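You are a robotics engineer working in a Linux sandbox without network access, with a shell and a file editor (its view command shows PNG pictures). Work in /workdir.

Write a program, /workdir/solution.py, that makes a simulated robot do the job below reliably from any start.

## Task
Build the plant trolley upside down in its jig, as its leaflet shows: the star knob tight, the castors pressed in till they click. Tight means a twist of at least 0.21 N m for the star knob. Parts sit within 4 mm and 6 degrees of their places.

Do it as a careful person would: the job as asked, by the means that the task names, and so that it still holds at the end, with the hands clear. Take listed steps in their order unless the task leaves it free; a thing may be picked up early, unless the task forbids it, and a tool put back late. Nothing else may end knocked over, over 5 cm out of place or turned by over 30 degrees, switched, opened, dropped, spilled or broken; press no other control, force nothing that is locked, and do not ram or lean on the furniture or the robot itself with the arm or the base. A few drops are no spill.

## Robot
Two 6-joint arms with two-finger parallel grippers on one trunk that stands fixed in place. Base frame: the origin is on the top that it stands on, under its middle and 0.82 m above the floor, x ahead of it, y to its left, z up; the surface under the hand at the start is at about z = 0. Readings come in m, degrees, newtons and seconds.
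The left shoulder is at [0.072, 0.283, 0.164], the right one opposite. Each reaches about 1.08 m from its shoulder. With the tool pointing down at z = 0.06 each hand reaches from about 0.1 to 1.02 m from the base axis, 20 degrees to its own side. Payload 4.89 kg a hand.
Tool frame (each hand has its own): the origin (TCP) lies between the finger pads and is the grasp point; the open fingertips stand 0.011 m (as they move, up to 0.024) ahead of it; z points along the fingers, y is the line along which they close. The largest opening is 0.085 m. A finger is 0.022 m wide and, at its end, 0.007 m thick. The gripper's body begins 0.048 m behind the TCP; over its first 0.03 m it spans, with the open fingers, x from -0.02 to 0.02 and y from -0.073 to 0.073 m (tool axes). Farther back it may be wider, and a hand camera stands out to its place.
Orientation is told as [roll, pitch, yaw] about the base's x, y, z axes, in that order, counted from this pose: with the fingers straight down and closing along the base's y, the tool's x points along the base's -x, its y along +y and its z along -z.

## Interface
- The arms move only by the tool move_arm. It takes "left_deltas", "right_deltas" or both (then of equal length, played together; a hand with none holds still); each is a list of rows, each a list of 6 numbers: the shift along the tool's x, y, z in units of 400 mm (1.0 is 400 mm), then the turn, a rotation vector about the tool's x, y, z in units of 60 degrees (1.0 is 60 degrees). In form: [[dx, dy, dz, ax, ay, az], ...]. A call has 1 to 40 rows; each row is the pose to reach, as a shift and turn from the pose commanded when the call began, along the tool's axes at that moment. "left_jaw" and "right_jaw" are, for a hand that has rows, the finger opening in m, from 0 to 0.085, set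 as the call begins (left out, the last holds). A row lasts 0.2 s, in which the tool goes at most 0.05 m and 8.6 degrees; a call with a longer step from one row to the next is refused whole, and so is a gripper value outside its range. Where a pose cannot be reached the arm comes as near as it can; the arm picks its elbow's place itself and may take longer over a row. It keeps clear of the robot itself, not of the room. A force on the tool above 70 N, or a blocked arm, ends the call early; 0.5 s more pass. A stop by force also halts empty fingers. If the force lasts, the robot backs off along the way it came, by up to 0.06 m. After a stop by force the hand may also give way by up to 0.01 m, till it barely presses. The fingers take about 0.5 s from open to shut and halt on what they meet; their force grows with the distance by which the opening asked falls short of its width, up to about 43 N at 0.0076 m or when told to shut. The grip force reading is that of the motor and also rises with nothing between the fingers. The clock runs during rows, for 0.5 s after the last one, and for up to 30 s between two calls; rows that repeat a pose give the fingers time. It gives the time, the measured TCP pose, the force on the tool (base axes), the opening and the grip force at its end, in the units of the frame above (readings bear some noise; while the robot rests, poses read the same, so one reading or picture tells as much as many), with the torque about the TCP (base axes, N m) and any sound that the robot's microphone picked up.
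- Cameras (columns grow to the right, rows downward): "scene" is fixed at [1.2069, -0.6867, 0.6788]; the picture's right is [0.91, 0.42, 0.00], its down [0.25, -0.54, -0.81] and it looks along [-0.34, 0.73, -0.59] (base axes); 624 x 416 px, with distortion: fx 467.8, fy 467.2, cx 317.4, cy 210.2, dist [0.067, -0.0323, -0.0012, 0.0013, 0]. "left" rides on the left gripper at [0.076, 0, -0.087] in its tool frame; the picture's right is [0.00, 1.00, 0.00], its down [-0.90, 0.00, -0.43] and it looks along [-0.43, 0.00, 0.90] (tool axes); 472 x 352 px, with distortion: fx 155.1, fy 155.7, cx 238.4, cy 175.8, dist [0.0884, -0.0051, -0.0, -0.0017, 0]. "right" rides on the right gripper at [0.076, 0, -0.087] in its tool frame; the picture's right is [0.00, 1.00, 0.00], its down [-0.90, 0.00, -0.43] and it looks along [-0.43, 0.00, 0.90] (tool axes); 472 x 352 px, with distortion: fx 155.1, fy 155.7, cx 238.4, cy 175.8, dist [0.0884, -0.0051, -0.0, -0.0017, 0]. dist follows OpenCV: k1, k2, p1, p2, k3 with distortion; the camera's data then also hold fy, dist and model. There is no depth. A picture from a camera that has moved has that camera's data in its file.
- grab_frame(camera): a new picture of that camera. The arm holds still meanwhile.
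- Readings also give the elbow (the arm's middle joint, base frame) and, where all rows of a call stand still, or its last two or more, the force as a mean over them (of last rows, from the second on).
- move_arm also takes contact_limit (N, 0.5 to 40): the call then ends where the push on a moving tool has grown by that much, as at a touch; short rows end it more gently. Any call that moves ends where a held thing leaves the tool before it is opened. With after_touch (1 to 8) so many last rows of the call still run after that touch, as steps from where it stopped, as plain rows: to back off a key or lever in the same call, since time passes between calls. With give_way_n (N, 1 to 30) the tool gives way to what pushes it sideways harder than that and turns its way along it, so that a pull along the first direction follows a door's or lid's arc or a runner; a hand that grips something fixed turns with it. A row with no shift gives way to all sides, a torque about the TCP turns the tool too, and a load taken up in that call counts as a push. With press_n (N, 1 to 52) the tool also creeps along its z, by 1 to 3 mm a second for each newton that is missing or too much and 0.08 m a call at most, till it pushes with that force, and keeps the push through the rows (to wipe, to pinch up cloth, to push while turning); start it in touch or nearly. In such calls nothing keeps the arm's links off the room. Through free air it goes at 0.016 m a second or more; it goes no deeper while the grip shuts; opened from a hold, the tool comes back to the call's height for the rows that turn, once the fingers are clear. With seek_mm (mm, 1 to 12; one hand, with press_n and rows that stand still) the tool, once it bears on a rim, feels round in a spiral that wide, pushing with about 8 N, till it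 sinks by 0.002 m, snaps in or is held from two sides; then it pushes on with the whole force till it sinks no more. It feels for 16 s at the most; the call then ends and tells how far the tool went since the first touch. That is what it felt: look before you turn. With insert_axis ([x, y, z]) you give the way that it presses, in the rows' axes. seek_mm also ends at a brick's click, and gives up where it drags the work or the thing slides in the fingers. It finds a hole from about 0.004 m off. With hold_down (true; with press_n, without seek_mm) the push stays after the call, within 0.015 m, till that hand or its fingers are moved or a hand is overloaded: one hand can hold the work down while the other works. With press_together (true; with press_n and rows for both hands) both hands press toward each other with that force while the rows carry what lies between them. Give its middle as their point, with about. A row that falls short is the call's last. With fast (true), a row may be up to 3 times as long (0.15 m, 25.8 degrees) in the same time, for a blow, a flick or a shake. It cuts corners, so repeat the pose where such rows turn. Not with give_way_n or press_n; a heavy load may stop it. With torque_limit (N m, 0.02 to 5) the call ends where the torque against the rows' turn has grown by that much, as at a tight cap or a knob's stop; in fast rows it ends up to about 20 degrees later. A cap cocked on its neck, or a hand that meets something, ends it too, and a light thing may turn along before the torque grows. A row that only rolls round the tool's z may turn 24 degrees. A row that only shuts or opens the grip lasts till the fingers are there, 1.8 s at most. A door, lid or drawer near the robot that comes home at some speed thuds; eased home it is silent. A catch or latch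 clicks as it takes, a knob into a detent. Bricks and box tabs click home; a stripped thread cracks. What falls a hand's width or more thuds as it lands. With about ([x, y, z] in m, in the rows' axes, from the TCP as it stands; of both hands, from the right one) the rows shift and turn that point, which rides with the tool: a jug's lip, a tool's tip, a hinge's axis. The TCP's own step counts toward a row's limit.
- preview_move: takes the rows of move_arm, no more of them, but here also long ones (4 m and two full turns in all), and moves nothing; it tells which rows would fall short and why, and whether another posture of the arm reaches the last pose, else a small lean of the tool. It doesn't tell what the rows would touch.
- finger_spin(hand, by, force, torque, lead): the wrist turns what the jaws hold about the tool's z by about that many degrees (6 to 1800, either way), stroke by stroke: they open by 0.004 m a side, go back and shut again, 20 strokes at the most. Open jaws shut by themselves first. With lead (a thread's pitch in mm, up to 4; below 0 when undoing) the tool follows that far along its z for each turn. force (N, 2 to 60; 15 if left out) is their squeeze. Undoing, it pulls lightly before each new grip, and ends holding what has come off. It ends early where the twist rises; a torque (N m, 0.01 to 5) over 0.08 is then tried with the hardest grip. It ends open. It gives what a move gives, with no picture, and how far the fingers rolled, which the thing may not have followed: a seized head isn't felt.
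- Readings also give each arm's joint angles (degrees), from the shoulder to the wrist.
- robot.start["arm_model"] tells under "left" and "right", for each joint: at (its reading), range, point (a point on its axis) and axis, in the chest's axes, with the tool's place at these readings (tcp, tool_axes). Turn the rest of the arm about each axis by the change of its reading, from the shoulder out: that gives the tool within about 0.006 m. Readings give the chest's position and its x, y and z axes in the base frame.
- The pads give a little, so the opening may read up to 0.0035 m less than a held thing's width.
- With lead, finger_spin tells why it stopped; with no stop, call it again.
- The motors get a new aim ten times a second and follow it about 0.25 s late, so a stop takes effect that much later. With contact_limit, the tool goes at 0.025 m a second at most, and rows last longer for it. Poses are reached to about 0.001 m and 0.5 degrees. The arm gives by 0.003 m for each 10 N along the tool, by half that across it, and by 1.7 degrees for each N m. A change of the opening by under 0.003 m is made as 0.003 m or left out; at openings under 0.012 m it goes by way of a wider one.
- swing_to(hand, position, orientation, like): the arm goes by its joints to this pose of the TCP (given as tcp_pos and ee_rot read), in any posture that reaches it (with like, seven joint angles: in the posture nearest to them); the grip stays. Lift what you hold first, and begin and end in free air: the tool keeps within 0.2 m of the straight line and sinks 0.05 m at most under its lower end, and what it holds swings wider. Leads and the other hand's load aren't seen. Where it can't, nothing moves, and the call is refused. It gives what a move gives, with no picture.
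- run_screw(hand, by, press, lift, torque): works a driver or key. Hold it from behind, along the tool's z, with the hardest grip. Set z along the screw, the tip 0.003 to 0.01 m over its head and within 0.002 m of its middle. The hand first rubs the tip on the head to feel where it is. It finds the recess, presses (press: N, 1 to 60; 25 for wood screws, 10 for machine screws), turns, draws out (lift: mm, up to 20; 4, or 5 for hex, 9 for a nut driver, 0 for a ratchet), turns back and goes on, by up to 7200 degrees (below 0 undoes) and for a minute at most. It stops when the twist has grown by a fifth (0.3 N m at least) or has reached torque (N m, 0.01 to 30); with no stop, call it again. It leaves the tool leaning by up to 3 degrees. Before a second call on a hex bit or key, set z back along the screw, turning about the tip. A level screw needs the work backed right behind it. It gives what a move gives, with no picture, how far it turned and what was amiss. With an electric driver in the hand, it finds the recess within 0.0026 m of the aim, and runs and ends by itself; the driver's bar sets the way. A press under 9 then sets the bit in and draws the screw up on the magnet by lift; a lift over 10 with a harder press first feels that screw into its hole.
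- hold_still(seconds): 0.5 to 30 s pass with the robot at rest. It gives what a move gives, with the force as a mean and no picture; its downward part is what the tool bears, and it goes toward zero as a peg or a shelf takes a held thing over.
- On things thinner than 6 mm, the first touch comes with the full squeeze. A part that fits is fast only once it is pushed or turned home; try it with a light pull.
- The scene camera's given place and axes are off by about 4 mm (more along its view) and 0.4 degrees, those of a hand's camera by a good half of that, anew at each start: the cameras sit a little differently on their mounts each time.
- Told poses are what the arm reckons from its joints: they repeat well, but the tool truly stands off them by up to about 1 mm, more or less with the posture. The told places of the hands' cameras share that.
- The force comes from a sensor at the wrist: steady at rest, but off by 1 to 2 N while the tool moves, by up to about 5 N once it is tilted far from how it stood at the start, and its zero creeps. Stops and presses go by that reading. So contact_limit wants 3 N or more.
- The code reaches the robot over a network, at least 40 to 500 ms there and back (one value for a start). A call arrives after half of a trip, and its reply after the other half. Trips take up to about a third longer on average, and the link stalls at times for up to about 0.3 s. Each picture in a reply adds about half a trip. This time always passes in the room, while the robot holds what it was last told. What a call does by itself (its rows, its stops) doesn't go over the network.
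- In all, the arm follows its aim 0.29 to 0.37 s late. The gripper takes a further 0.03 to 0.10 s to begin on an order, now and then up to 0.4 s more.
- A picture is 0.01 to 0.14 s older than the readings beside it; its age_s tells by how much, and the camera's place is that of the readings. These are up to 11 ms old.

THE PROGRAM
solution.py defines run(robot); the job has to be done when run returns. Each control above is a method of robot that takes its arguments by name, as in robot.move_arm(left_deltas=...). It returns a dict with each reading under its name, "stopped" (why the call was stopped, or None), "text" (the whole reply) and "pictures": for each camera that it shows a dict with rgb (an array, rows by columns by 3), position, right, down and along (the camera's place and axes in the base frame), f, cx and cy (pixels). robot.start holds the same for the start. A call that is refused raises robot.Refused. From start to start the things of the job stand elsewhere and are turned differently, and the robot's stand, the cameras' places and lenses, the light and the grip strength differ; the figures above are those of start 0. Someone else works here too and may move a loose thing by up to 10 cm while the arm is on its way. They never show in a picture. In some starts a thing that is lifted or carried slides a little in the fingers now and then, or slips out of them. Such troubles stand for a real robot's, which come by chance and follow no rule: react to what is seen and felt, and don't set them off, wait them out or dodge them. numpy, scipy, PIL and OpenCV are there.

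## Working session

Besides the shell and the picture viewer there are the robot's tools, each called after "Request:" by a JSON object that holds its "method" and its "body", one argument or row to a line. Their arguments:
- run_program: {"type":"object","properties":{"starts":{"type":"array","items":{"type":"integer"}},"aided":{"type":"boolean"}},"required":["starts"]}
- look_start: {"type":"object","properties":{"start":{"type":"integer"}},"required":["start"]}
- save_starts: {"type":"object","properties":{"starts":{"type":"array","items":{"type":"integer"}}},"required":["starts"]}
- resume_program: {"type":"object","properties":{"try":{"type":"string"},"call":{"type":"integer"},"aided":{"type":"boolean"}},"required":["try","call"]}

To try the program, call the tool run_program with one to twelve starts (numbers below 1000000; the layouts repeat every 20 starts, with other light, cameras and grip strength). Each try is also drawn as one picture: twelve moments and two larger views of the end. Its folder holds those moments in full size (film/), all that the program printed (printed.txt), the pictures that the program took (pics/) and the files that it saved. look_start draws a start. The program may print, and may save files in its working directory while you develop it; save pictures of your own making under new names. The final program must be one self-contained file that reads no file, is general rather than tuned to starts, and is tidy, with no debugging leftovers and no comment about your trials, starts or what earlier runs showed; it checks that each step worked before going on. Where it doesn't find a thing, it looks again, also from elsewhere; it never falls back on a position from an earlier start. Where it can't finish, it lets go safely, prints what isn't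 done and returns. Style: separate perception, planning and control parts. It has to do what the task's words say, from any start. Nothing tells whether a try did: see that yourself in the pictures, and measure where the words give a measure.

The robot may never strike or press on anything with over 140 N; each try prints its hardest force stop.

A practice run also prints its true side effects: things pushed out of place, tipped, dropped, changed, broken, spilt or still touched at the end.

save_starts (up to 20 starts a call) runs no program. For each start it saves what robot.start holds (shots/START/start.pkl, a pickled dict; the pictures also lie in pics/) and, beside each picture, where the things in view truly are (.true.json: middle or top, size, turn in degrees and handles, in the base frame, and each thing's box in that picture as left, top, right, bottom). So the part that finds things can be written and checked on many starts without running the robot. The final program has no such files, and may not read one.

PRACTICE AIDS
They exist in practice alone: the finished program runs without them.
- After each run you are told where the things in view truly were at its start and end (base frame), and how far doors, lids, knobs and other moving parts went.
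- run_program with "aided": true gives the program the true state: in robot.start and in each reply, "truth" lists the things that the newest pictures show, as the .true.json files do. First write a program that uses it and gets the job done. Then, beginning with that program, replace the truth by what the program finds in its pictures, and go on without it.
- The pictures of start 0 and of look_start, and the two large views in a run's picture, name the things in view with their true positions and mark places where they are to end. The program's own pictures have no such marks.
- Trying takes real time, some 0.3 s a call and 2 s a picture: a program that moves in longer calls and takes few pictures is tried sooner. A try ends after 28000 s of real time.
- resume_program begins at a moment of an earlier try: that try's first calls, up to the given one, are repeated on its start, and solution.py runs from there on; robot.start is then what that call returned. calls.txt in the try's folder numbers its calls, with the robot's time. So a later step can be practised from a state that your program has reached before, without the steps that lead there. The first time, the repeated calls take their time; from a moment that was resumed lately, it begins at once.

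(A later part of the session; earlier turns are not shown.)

View /workdir/pics/a.png

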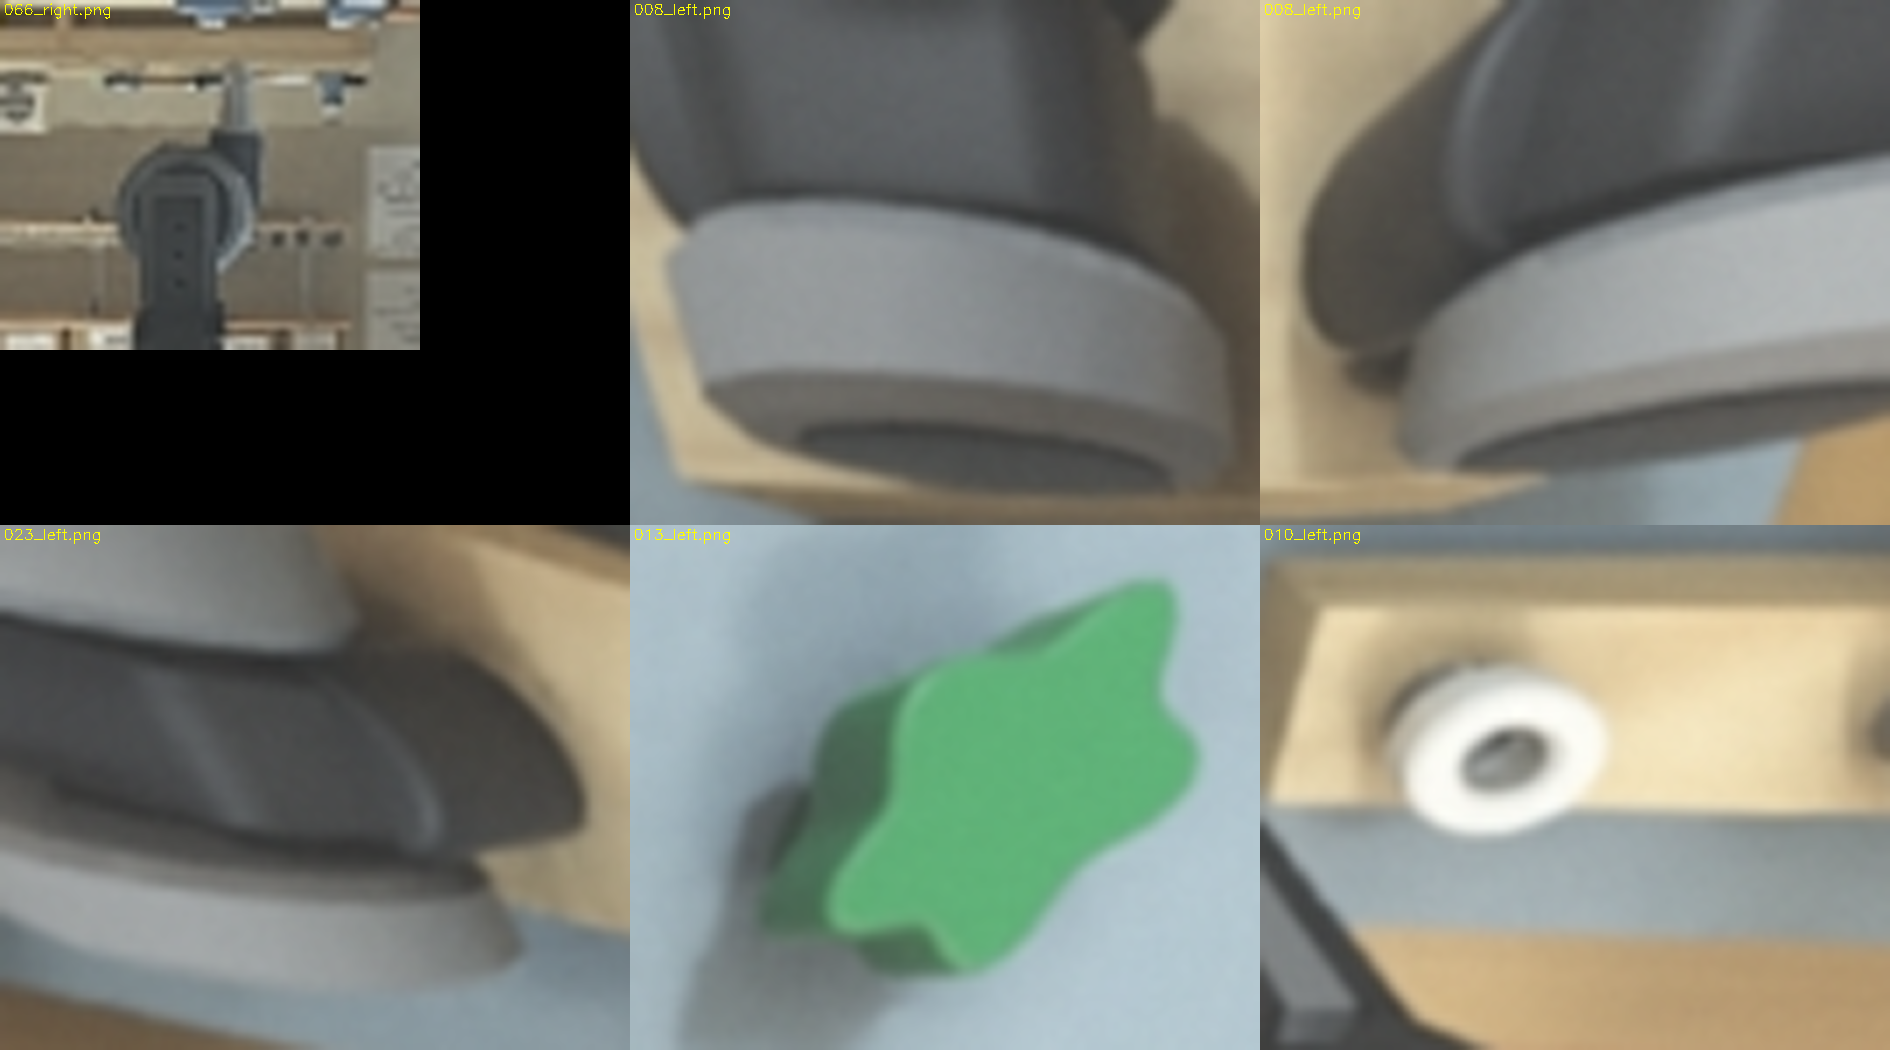

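```bash
cd /workdir; ls; ls dev; cat dev/base.py
```

```text
dev
pics
runs
shots
solution.py
start0
base.py
c0.npy
e1.py
e2.py
e3.py
e4.py
e5.py
e6.py
geo.py
kin.py
mont.py
t1.py
t2.py
t3.py
t4.py
t5.py
import numpy as np, cv2, pickle, time
from scipy.spatial.transform import Rotation as Rot
R0 = np.diag([-1.0, 1.0, -1.0])
def rot_of(rpy): return Rot.from_euler('xyz', rpy, degrees=True).as_matrix() @ R0
def down(yaw, pitch=0, roll=0): return rot_of([roll, pitch, yaw])
class Arm:
    def __init__(s, robot, name, st):
        s.r, s.n = robot, name
        s.take(st); s.cp, s.cR = s.p.copy(), s.R.copy()
    def take(s, o):
        n = s.n; s.o = o
        s.p = np.array(o[n+'_tcp_pos']); s.R = rot_of(o[n+'_ee_rot'])
        s.f = np.array(o[n+'_ft_force']); s.t = np.array(o[n+'_torque']); s.w = o[n+'_width']
    def sync(s): s.cp, s.cR = s.p.copy(), s.R.copy()
    def rows(s, way, step=0.04, ang=8):
        rows = []; p, R = s.cp, s.cR
        for q, Q in way:
            q = np.array(q, float); Q = R if Q is None else Q
            rv = Rot.from_matrix(R.T @ Q).as_rotvec()
            n = max(1, int(np.ceil(max(np.linalg.norm(q-p)/step, np.degrees(np.linalg.norm(rv))/ang))))
            for i in range(1, n+1):
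                pi = p + (q-p)*i/n; Ri = R @ Rot.from_rotvec(rv*i/n).as_matrix()
                rows.append(list(s.cR.T @ (pi-s.cp)/0.4) + list(np.degrees(Rot.from_matrix(s.cR.T @ Ri).as_rotvec())/60))
            p, R = q, Q
        return rows, p, R
    def go(s, *way, jaw=None, step=0.04, ang=8, hold=0, quiet=False, **kw):
        rows, p, R = s.rows(way, step, ang)
        rows += [rows[-1]]*hold
        a = {s.n+'_deltas': [[float(x) for x in r] for r in rows]}
        if jaw is not None: a[s.n+'_jaw'] = float(jaw)
        o = s.r.move_arm(**a, **kw); s.take(o)
        if o['stopped'] and 'line' in o['stopped']:
            d = (p-s.cp)/np.linalg.norm(p-s.cp); s.cp = s.cp + d*((s.p-s.cp)@d)
        elif o['stopped'] or kw.get('press_n') or kw.get('give_way_n'): s.sync()
        else: s.cp, s.cR = p, R
        if not quiet: s.say(o)
        return o
    def say(s, o):
        extra = [l for l in o['text'].split('\n') if not l.startswith(('left_', 'right_', 'chest', 'time', 'left joints', 'right joints'))]
        print(s.n, 't=%.1f' % o['time'], 'p', s.p, 'err', np.round((s.p-s.cp)*1000, 1), 'rot', o[s.n+'_ee_rot'], 'F', s.f, 'T', s.t, 'w', s.w, 'g', o[s.n+'_grasp_force'], ('STOP '+o['stopped'][:60]) if o['stopped'] else '', [e[:150] for e in extra if 'as much as was asked' not in e] or '')
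    def fine(s, p, R, **kw):
        s.go((p, R), hold=1, **kw)
        for i in range(2):
            if np.linalg.norm(s.p-p) < 0.00025: break
            s.sync(); s.go((p, R), hold=1)
    def seek(s, n, mm, **kw):
        return s.go((s.cp, s.cR), hold=1, press_n=n, seek_mm=mm, insert_axis=[float(x) for x in s.cR.T@[0,0,-1.0]], **kw)
    def grip(s, w, n=3): return s.go((s.cp, s.cR), jaw=w, hold=n-1)
    def snap(s, cam=None):
        o = s.r.grab_frame(camera=cam or s.n)
        return o['pictures'][cam or s.n]
def lean(yaw, az=0, deg=0):
    ax = np.array([np.sin(np.radians(az)), -np.cos(np.radians(az)), 0])
    return Rot.from_rotvec(ax*np.radians(deg)).as_matrix() @ down(yaw)
def truth(robot, *names, cam='scene'):
    o = robot.grab_frame(camera=cam)
    for t in o.get('truth', []):
        if any(n in t['name'] for n in names) and (t['centre'][2] > 0.0495 or -0.1 < t['centre'][1] < 0.28): print('   TRUE', t['name'], t['centre'], t['yaw'], t['tilt'], t['foot_top_z'])
def ext(w): return np.interp(w, [0, 0.022, 0.03, 0.044, 0.055, 0.07, 0.085], [0.0243, 0.0243, 0.0237, 0.0223, 0.0206, 0.0165, 0.011])
def tcp(tip, R, w): return np.array(tip, float) - ext(w)*R[:, 2]
Z = np.array([0, 0, 1.0])
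```

```bash
cd /workdir; cat dev/kin.py dev/geo.py dev/mont.py; cat dev/e6.py
```

```text
import numpy as np
from scipy.spatial.transform import Rotation as Rot
R0 = np.diag([-1.0, 1.0, -1.0])
def chain(side,p,R):
    """points of the arm for tool pose; returns dict or None"""
    s=1 if side=='left' else -1
    base=np.array([0.06,0.42*s,0.164])
    z=R[:,2]; w3=p-0.242*z
    d=w3[:2]-base[:2]; r=np.linalg.norm(d)
    b=np.arctan2(d[1],d[0])+s*np.arcsin(0.127/r)
    e=np.array([np.cos(b),np.sin(b),0]); n=-s*np.array([-e[1],e[0],0])  # inward
    a=np.cross(n,z); a/=np.linalg.norm(a)
    if a@e<0: a=-a
    w2=w3-0.1*a; w1=w2-0.127*n
    u,v=(w1-base)@e,w1[2]-base[2]; D=np.hypot(u,v)
    if D>0.817: return None
    ang=np.arctan2(v,u)+np.arccos((0.425**2+D*D-0.392**2)/(2*0.425*D))
    el=base+0.425*(np.cos(ang)*e+np.sin(ang)*np.array([0,0,1]))
    f=(w1-el)/0.392
    caps=[(base+0.138*n,el+0.138*n,0.05),(el+0.02*n,el+0.14*n,0.058),(el+0.007*n,w1+0.007*n,0.038),(w1-0.01*n,w1+0.127*n,0.04),(w2-0.01*a,w3,0.04),(w3-0.02*z,w3+0.15*z,0.04)]
    return dict(el=el,w1=w1,w2=w2,w3=w3,D=D,caps=caps)
def leaf(cx,cy):
    t=np.linspace(0,1,30); y=np.linspace(-.21,.21,85)
    T,Y=np.meshgrid(t,y)
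    return np.stack([cx+0.0965-T*0.159,cy+Y,T*0.265],-1).reshape(-1,3)
def clear(caps,P):
    out=[]
    for a,b,r in caps:
        t=np.clip((P-a)@(b-a)/((b-a)@(b-a)),0,1)
        out.append(np.linalg.norm(P-a-t[:,None]*(b-a),axis=1).min()-r)
    return np.array(out)
def lean(yaw,az,deg):
    ax=np.array([np.sin(np.radians(az)),-np.cos(np.radians(az)),0])
    return Rot.from_rotvec(ax*np.radians(deg)).as_matrix()@Rot.from_euler('z',yaw,degrees=True).as_matrix()@R0
if __name__=='__main__':
    print(chain('left',np.array([0.619,0.3338,0.2988]),R0)['el'],chain('right',np.array([0.571,-0.1779,0.2655]),R0)['el'])
    P=np.vstack([leaf(cx,cy) for cx in (0.57,0.595) for cy in (0.04,0.14)])
    for side,name,p,azs in [('left','C',(0.855,0.09,0.05),[0]),('left','Lh',(0.855,0.205,0.04),[0]),('left','Rh',(0.855,-0.025,0.045),[0,-30,-60,-90]),('left','near',(0.74,0.09,0.04),[0]),('left','far',(0.97,0.09,0.04),[0,-20]),
       ('left','washer',(0.95,0.2,0.035),[0,-15]),('left','sock',(0.955,0.305,0.045),[0]),('right','C',(0.855,0.09,0.036),[0,30]),('right','Rh',(0.855,-0.025,0.04),[0,90]),('right','near',(0.74,0.09,0.04),[0]),('right','Lh',(0.855,0.205,0.04),[30,90]),('right','far',(0.97,0.09,0.04),[0,30]),
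       ('left','ho',(0.76,-0.03,0.03),[0]),('right','ho',(0.76,-0.03,0.03),[0]),('left','ho2',(0.77,0.17,0.03),[0]),('right','ho2',(0.77,0.17,0.03),[0]),('right','g',(0.93,-0.207,0.03),[0])]:
        for az in azs:
            s=''
            for deg in range(0,41,5):
                c=chain(side,np.array(p),lean(0,az,deg))
                s+='      --     ' if c is None else ' %2d:%3.0f/%3.0f/%d'%(deg,c['D']*1000,clear(c['caps'],P).min()*1000,clear(c['caps'],P).argmin())
            print('%5s %6s az%4d'%(side,name,az),s)
import numpy as np, cv2, json
from scipy.spatial.transform import Rotation as Rot
class Cam:
    def __init__(s, f, corr=None):
        d = json.load(open(f[:-4]+'.json')); s.im = cv2.imread(f)
        s.p = np.array(d['position']); M = np.array([d['right'], d['down'], d['along']]).T
        u,_,vt = np.linalg.svd(M); s.M = u@vt
        s.K = np.array([[d['f'],0,d['cx']],[0,d['fy'],d['cy']],[0,0,1]]); s.d = np.array(d['dist'],float)
        s.p0, s.M0 = s.p.copy(), s.M.copy()
        if corr is not None: s.set(corr)
    def set(s, c):
        s.p = s.p0 + s.M0 @ np.array(c[:3]); s.M = s.M0 @ Rot.from_rotvec(c[3:6]).as_matrix()
    def proj(s, P):
        q = (np.asarray(P)-s.p) @ s.M
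        x, y = q[...,0]/q[...,2], q[...,1]/q[...,2]; r = x*x+y*y
        k1,k2,p1,p2,k3 = s.d; g = 1+k1*r+k2*r*r+k3*r**3
        return np.stack([s.K[0,0]*(x*g+2*p1*x*y+p2*(r+2*x*x))+s.K[0,2], s.K[1,1]*(y*g+p1*(r+2*y*y)+2*p2*x*y)+s.K[1,2]],-1)
    def ray(s, uv):
        n = cv2.undistortPointsIter(np.array(uv,float).reshape(-1,1,2), s.K, s.d, None, None, (3,50,1e-9)).reshape(-1,2)
        return np.c_[n, np.ones(len(n))] @ s.M.T
    def onz(s, uv, z):
        r = s.ray(uv); return s.p + r*((z-s.p[2])/r[:,2:])
    def top(s, c, half, z, res=0.00025):
        n = int(2*half/res); a = (np.arange(n)-(n-1)/2)*res
        X, Y = np.meshgrid(c[0]+a, c[1]+a, indexing='ij')
        uv = s.proj(np.stack([X,Y,np.full_like(X,z)],-1)).astype(np.float32)
        return cv2.remap(s.im, uv[...,0], uv[...,1], cv2.INTER_CUBIC)
def tri(cams, uvs):
    A = np.zeros((3,3)); b = np.zeros(3)
    for c,uv in zip(cams,uvs):
        r = c.ray(uv)[0]; r/=np.linalg.norm(r); Q = np.eye(3)-np.outer(r,r); A+=Q; b+=Q@c.p
    return np.linalg.solve(A,b)
import sys,cv2,numpy as np
# mont.py out scale cols files...
out,sc,cols=sys.argv[1],float(sys.argv[2]),int(sys.argv[3])
ims=[]
for f in sys.argv[4:]:
    box=None
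    if '@' in f: f,b=f.split('@'); box=list(map(int,b.split(',')))
    im=cv2.imread(f)
    if box: im=im[box[1]:box[3],box[0]:box[2]]
    im=cv2.resize(im,None,fx=sc,fy=sc,interpolation=cv2.INTER_CUBIC)
    cv2.putText(im,f.split('/')[-1],(3,14),0,0.5,(0,255,255),1)
    ims.append(im)
h=max(i.shape[0] for i in ims); w=max(i.shape[1] for i in ims)
ims=[cv2.copyMakeBorder(i,0,h-i.shape[0],0,w-i.shape[1],0) for i in ims]
while len(ims)%cols: ims.append(np.zeros_like(ims[0]))
cv2.imwrite(out,np.vstack([np.hstack(ims[i:i+cols]) for i in range(0,len(ims),cols)]))
u = lambda a: np.array([np.cos(np.radians(a)), np.sin(np.radians(a)), 0])
def run(robot):
    st = robot.start
    L, R = Arm(robot, 'left', st), Arm(robot, 'right', st)
    Q = lean(90, -90, 2)
    g = tcp([0.755, 0.350, 0.052], Q, 0.038)
    L.go((L.cp+0.05*Z, L.cR), (g+0.07*Z, Q), jaw=0.06, quiet=True)
    L.go((g, Q), step=0.02, hold=1)
    L.grip(0.0)
    L.go((g+0.06*Z, Q), step=0.02, quiet=True)
    L.snap(); truth(robot, 'twin')
    Q = lean(155)
    t = tcp(np.array([0.739, 0.091, 0.052+0.030])+0.010*u(155), Q, 0.038)
    L.go((t+0.04*Z, Q), quiet=True); L.go((t+0.005*Z, Q), hold=1)
    L.snap(); truth(robot, 'twin')
    L.go((L.cp-0.03*Z, L.cR), step=0.003, contact_limit=6)
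    L.snap(); truth(robot, 'twin')
    if L.p[2] > 0.098: L.seek(8, 4)
    L.snap(); truth(robot, 'twin')
    for i in range(14):
        o = L.go((L.cp-0.002*Z, L.cR), hold=1)
        if L.f[2] > 50 or o['stopped']: break
    L.snap(); truth(robot, 'twin', 'socket')
    L.go((L.p, L.cR))
    L.grip(0.06)
    L.go((L.cp+0.05*Z, L.cR))
    L.snap(); truth(robot, 'twin', 'socket')
```

View /workdir/start0/pics/000_scene.png

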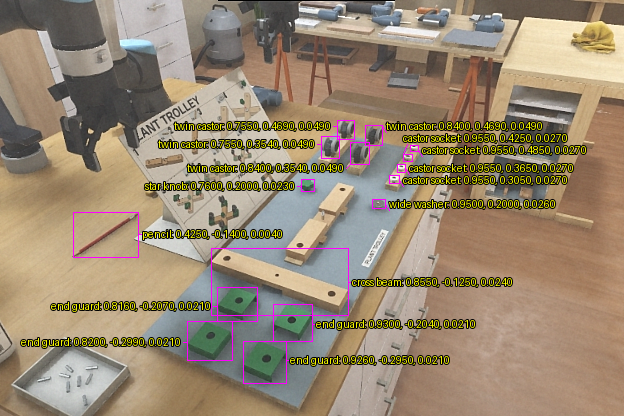

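```bash
cd /workdir; ls runs runs/003_start0/pics | head -80; cat runs/003_start0/printed.txt | cut -c1-220 | head -40; cat shots/0/pics/000_scene.true.json | head -c 2500
```

```text
runs:
002_start1
003_start0
004_start0
005_start0
006_start0
007_start0
008_start0
009_start0
010_start0

runs/003_start0/pics:
000_left.json
000_left.png
000_right.json
000_right.png
000_scene.json
000_scene.png
003_left.json
003_left.png
006_left.json
006_left.png
008_left.json
008_left.png
010_left.json
010_left.png
013_left.json
013_left.png
016_left.json
016_left.png
018_left.json
018_left.png
021_left.json
021_left.png
023_left.json
023_left.png
025_left.json
025_left.png
029_right.json
029_right.png
032_right.json
032_right.png
034_right.json
034_right.png
{'name': 'cross beam', 'centre': [0.855, -0.125, 0.024], 'size': [0.28, 0.044, 0.024], 'yaw': 180.0, 'tilt': 0, 'foot_top_z': [0.012, 0.036]}
{'name': 'wide washer', 'centre': [0.95, 0.2, 0.026], 'size': [0.03, 0.03, 0.003], 'yaw': 90.0, 'tilt': 0, 'foot_top_z': [0.024, 0.027]}
{'name': 'end guard', 'centre': [0.926, -0.295, 0.021], 'size': [0.052, 0.051, 0.018], 'yaw': 180.0, 'tilt': 0, 'foot_top_z': [0.012, 0.03]}
{'name': 'castor socket', 'centre': [0.955, 0.305, 0.027], 'size': [0.023, 0.022, 0.026], 'yaw': 90.0, 'tilt': 0, 'foot_top_z': [0.014, 0.04]}
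{'name': 'end guard', 'centre': [0.93, -0.204, 0.021], 'size': [0.052, 0.051, 0.018], 'yaw': 90.0, 'tilt': 0, 'foot_top_z': [0.012, 0.03]}
{'name': 'castor socket', 'centre': [0.955, 0.365, 0.027], 'size': [0.023, 0.022, 0.026], 'yaw': 90.0, 'tilt': 0, 'foot_top_z': [0.014, 0.04]}
{'name': 'end guard', 'centre': [0.82, -0.299, 0.021], 'size': [0.052, 0.051, 0.018], 'yaw': -90.0, 'tilt': 0, 'foot_top_z': [0.012, 0.03]}
{'name': 'castor socket', 'centre': [0.955, 0.425, 0.027], 'size': [0.023, 0.022, 0.026], 'yaw': 90.0, 'tilt': 0, 'foot_top_z': [0.014, 0.04]}
{'name': 'end guard', 'centre': [0.816, -0.207, 0.021], 'size': [0.052, 0.051, 0.018], 'yaw': 180.0, 'tilt': 0, 'foot_top_z': [0.012, 0.03]}
{'name': 'castor socket', 'centre': [0.955, 0.485, 0.027], 'size': [0.023, 0.022, 0.026], 'yaw': 90.0, 'tilt': 0, 'foot_top_z': [0.014, 0.04]}
{'name': 'star knob', 'centre': [0.76, 0.2, 0.023], 'size': [0.033, 0.031, 0.021], 'yaw': 90.0, 'tilt': 0, 'foot_top_z': [0.012, 0.033]}
{'name': 'twin castor', 'centre': [0.755, 0.354, 0.049], 'size': [0.044, 0.038, 0.066], 'yaw': 90.0, 'tilt': 2, 'foot_top_z': [0.015, 0.083]}
{'name': 'twin castor', 'centre': [0.755, 0.469, 0.049], 'size': [0.044, 0.038, 0.066], 'yaw': 90.0, 'tilt': 2, 'foot_top_z': [0.015, 0.083]}
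{'name': 'twin castor', 'centre': [0.84, 0.354, 0.049], 'size': [0.044, 0.038, 0.066], 'yaw': 90.0, 'tilt': 2, 'foot_top_z': [0.015, 0.083]}
{'name': 'twin castor', 'centre': [0.84, 0.469, 0.049], 'size': [0.044, 0.038, 0.066], 'yaw': 90.0, 'tilt': 2, 'foot_top_z': [0.015, 0.083]}
{'name': 'pencil', 'centre': [0.425, -0.14, 0.004], 'size': [0.172, 0.008, 0.008], 'yaw': -95.0, 'tilt': 0, 'foot_top_z': [0.0, 0.008]}
left t=1.2 p [0.6195 0.3305 0.3602] err [-0.5  0.5  0.2] rot [0.0, -0.1, -0.1] F [ 0.1  0.1 -0.1] T [-0.04  0.    0.  ] w 0.0852 g 0.0   ["left joints allow a turn about the tool's z of: [170.0, -180.0]"] []
time: 1.2
left_tcp_pos: [0.6195, 0.3305, 0.3602]
left_ee_rot: [0.0, -0.1, -0.1]
left_ft_force: [0.1, 0.1, -0.1]
left_torque: [-0.04, 0.0, 0.0]
left_width: 0.0852
left_grasp_force: 0.0
left_joint angles: [-4.6, 7.9, 0.0, 79.6, 87.6, 90.0, -4.7]
left_elbow: [0.1189, 0.418, 0.5848]
right_tcp_pos: [0.571, -0.1778, 0.2654]
right_ee_rot: [0.0, 0.1, 0.0]
right_ft_force: [0.2, -0.1, -0.1]
right_torque: [0.01, 0.03, 0.0]
right_width: 0.0852
right_grasp_force: 0.0
right_joint angles: [11.6, 8.8, 0.0, 92.5, 101.2, 90.0, 11.7]
right_elbow: [0.1219, -0.4001, 0.5843]
left joints allow a turn about the tool's z of: [170.0, -180.0]
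chest position: [0.0002, 0.0001, 0.1639]
chest axes: [[1.0, 0.0, 0.0], [0.0, 1.0, 0.0], [0.0, 0.0, 1.0]]
dict_keys(['stopped', 'text', 'time', 'left_tcp_pos', 'left_ee_rot', 'left_ft_force', 'left_torque', 'left_width', 'left_grasp_force', 'left_joint angles', 'left_elbow', 'right_tcp_pos', 'right_ee_rot', 'right_ft_force',
left t=3.3 p [0.8002 0.3303 0.2495] err [ 0.2  0.3 -0.5] rot [0.0, 0.1, -0.1] F [ 0.3  0.5 -0.2] T [-0.09  0.05  0.01] w 0.0852 g 0.1   ["left joints allow a turn about the tool's z of: [170.0, -170.0]"] []
left t=5.3 p [0.8293 0.4003 0.1397] err [-0.7  0.3 -0.3] rot [-0.1, 0.0, -0.1] F [ 0.1 -0.1  0.4] T [0.02 0.02 0.01] w 0.0852 g 0.1   ["left joints allow a turn about the tool's z of: [160.0, -180.0]"] []
{"time_s": 0.0, "things": [{"name": "cross beam", "centre": [0.855, -0.125, 0.024], "size": [0.28, 0.044, 0.024], "yaw": 180.0, "tilt": 0, "foot_top_z": [0.012, 0.036], "box": [211, 248, 348, 315]}, {"name": "wide washer", "centre": [0.95, 0.2, 0.026], "size": [0.03, 0.03, 0.003], "yaw": 90.0, "tilt": 0, "foot_top_z": [0.024, 0.027], "box": [372, 199, 385, 208]}, {"name": "end guard", "centre": [0.926, -0.295, 0.021], "size": [0.052, 0.051, 0.018], "yaw": 180.0, "tilt": 0, "foot_top_z": [0.012, 0.03], "box": [243, 341, 286, 383]}, {"name": "castor socket", "centre": [0.955, 0.305, 0.027], "size": [0.023, 0.022, 0.026], "yaw": 90.0, "tilt": 0, "foot_top_z": [0.014, 0.04], "box": [389, 175, 399, 183]}, {"name": "end guard", "centre": [0.93, -0.204, 0.021], "size": [0.052, 0.051, 0.018], "yaw": 90.0, "tilt": 0, "foot_top_z": [0.012, 0.03], "box": [273, 304, 312, 341]}, {"name": "castor socket", "centre": [0.955, 0.365, 0.027], "size": [0.023, 0.022, 0.026], "yaw": 90.0, "tilt": 0, "foot_top_z": [0.014, 0.04], "box": [397, 164, 405, 172]}, {"name": "end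 guard", "centre": [0.82, -0.299, 0.021], "size": [0.052, 0.051, 0.018], "yaw": -90.0, "tilt": 0, "foot_top_z": [0.012, 0.03], "box": [187, 321, 232, 360]}, {"name": "castor socket", "centre": [0.955, 0.425, 0.027], "size": [0.023, 0.022, 0.026], "yaw": 90.0, "tilt": 0, "foot_top_z": [0.014, 0.04], "box": [403, 154, 412, 161]}, {"name": "end guard", "centre": [0.816, -0.207, 0.021], "size": [0.052, 0.051, 0.018], "yaw": 180.0, "tilt": 0, "foot_top_z": [0.012, 0.03], "box": [217, 287, 257, 321]}, {"name": "castor socket", "centre": [0.955, 0.485, 0.027], "size": [0.023, 0.022, 0.026], "yaw": 90.0, "tilt": 0, "foot_top_z": [0.014, 0.04], "box": [410, 145, 418, 151]}, {"name": "star knob", "centre": [0.76, 0.2, 0.023], "size": [0.033, 0.031, 0.021], "yaw": 90.0, "tilt": 0, "foot_top_z": [0.012, 0.033], "box": [301, 179, 314, 191]}, {"name": "twin castor", "centre": [0.755, 0.354, 0.049], "size": [0.044, 0.038, 0.066], "yaw": 90.0, "tilt": 2, "foot_top_z": [0.015, 0.083], "box": [321, 136, 339, 158]}, {"name": "twin castor", "centre": [0.755, 0.469, 0.049], "size": [0.044, 0.038, 0.066], "yaw": 90.0, "tilt": 2, "foot_top_z": [0.015, 0.083], "box": [337, 120, 354, 139]}, {"name": "twin castor", "centre": [0.84, 0.354, 0.049], "size": [0.044, 0.038, 0.066], "yaw": 90.0, "tilt": 2, "foot_top_z": [0.015, 0.083], "box": [350, 142, 369, 164]}, {"name": "twin castor", "centre": [0.84, 0.469, 0.049], "size": [0.044, 0.038, 
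```

```bash
cd /workdir; cd runs/003_start0/pics; python3 /workdir/dev/mont.py /tmp/m.png 1 3 003_left.png 006_left.png 008_left.png 010_left.png 013_left.png 016_left.png 018_left.png 021_left.png 023_left.png 029_right.png 032_right.png 034_right.png; for f in 003_left 006_left 008_left 010_left 013_left 016_left 018_left 021_left 023_left 029_right 032_right 034_right; do python3 -c "
import json;d=json.load(open('$f.json'));print('$f',d['position'],d['along'])"; done; cat /workdir/runs/002_start1/printed.txt | head -20; python3 -c "
import pickle;s=pickle.load(open('/workdir/shots/0/start.pkl','rb'));print(s.keys());import pprint;pprint.pprint(s['arm_model'],width=200)"
```

```text
003_left [0.7229, 0.3297, 0.3358] [0.4312, -0.0024, -0.9022]
006_left [0.7522, 0.3997, 0.2263] [0.4317, -0.0027, -0.902]
008_left [0.8776, 0.3948, 0.1767] [0.4315, -0.0025, -0.9021]
010_left [0.8704, 0.2003, 0.156] [0.4357, -0.0007, -0.9001]
013_left [0.7774, 0.0692, 0.1862] [0.4349, -0.0, -0.9004]
016_left [0.7581, 0.2754, 0.156] [0.0023, -0.4326, -0.9016]
018_left [0.8531, 0.1444, 0.1863] [0.0021, -0.4321, -0.9018]
021_left [0.8529, 0.1637, 0.3264] [-0.4188, -0.0802, -0.9046]
023_left [0.7973, 0.197, 0.2353] [-0.702, -0.1256, -0.701]
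029_right [0.7953, -0.2507, 0.2078] [0.4308, -0.0007, -0.9024]
032_right [0.871, -0.3263, 0.1774] [-0.0019, 0.4281, -0.9037]
034_right [0.9457, -0.2642, 0.1772] [-0.4265, 0.0754, -0.9014]
dict_keys(['stopped', 'text', 'time', 'left_tcp_pos', 'left_ee_rot', 'left_ft_force', 'left_torque', 'left_width', 'left_grasp_force', 'left_joint angles', 'left_elbow', 'right_tcp_pos', 'right_ee_rot', 'right_ft_force', 'right_torque', 'right_width', 'right_grasp_force', 'right_joint angles', 'right_elbow', 'chest position', 'chest axes', 'pictures', 'arm_model'])
{'left': {'at': [-4.99, 8.06, 0.0, 88.38, 96.45, 89.98, -5.06],
          'axis': [[0.0, 0.0, -1.0], [-0.0869, 0.9962, 0.0], [0.0, 0.0, 0.0], [-0.0869, 0.9962, 0.0], [0.0869, -0.9962, 0.0], [0.9962, 0.0869, 0.0001], [-0.0001, 0.0003, 1.0]],
          'point': [[0.06, 0.42, 0.0], [0.072, 0.2825, 0.0], [0.072, 0.2825, 0.0], [0.12, 0.4182, 0.4208], [0.508, 0.4521, 0.3769], [0.5191, 0.3255, 0.3769], [0.6187, 0.3342, 0.2769]],
          'range': [[-170.0, 170.0], [-95.0, 112.0], [0.0, 0.0], [2.0, 164.0], [-66.0, 273.0], [-170.0, 170.0], [-175.0, 175.0]],
          'slides': [False, False, False, False, False, False, False],
          'tcp': [0.6187, 0.3342, 0.1348],
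          'tool_axes': [[-1.0, 0.0013, -0.0001], [0.0013, 1.0, -0.0003], [0.0001, -0.0003, -1.0]]},
 'right': {'at': [11.63, 8.79, 0.0, 92.44, 101.2, 89.94, 11.65],
           'axis': [[0.0, 0.0, 1.0], [-0.2017, 0.9795, 0.0], [0.0, 0.0, 0.0], [-0.2017, 0.9795, 0.0], [0.2017, -0.9795, 0.0], [-0.9795, -0.2017, 0.0006], [-0.0008, 0.0009, -1.0]],
           'point': [[0.06, -0.42, 0.0], [0.0322, -0.2848, 0.0], [0.0322, -0.2848, 0.0], [0.1222, -0.4, 0.42], [0.4988, -0.3225, 0.3437], [0.4732, -0.1981, 0.3437], [0.5711, -0.1779, 0.2436]],
           'range': [[-170.0, 170.0], [-95.0, 112.0], [0.0, 0.0], [2.0, 164.0], [-66.0, 273.0], [-170.0, 170.0], [-175.0, 175.0]],
           'slides': [False, False, False, False, False, False, False],
           'tcp': [0.571, -0.1777, 0.1016],
           'tool_axes': [[-1.0, 0.0003, 0.0008], [0.0003, 1.0, 0.0009], [-0.0008, 0.0009, -1.0]]}}cat: /workdir/runs/002_start1/printed.txt: No such file or directory
```

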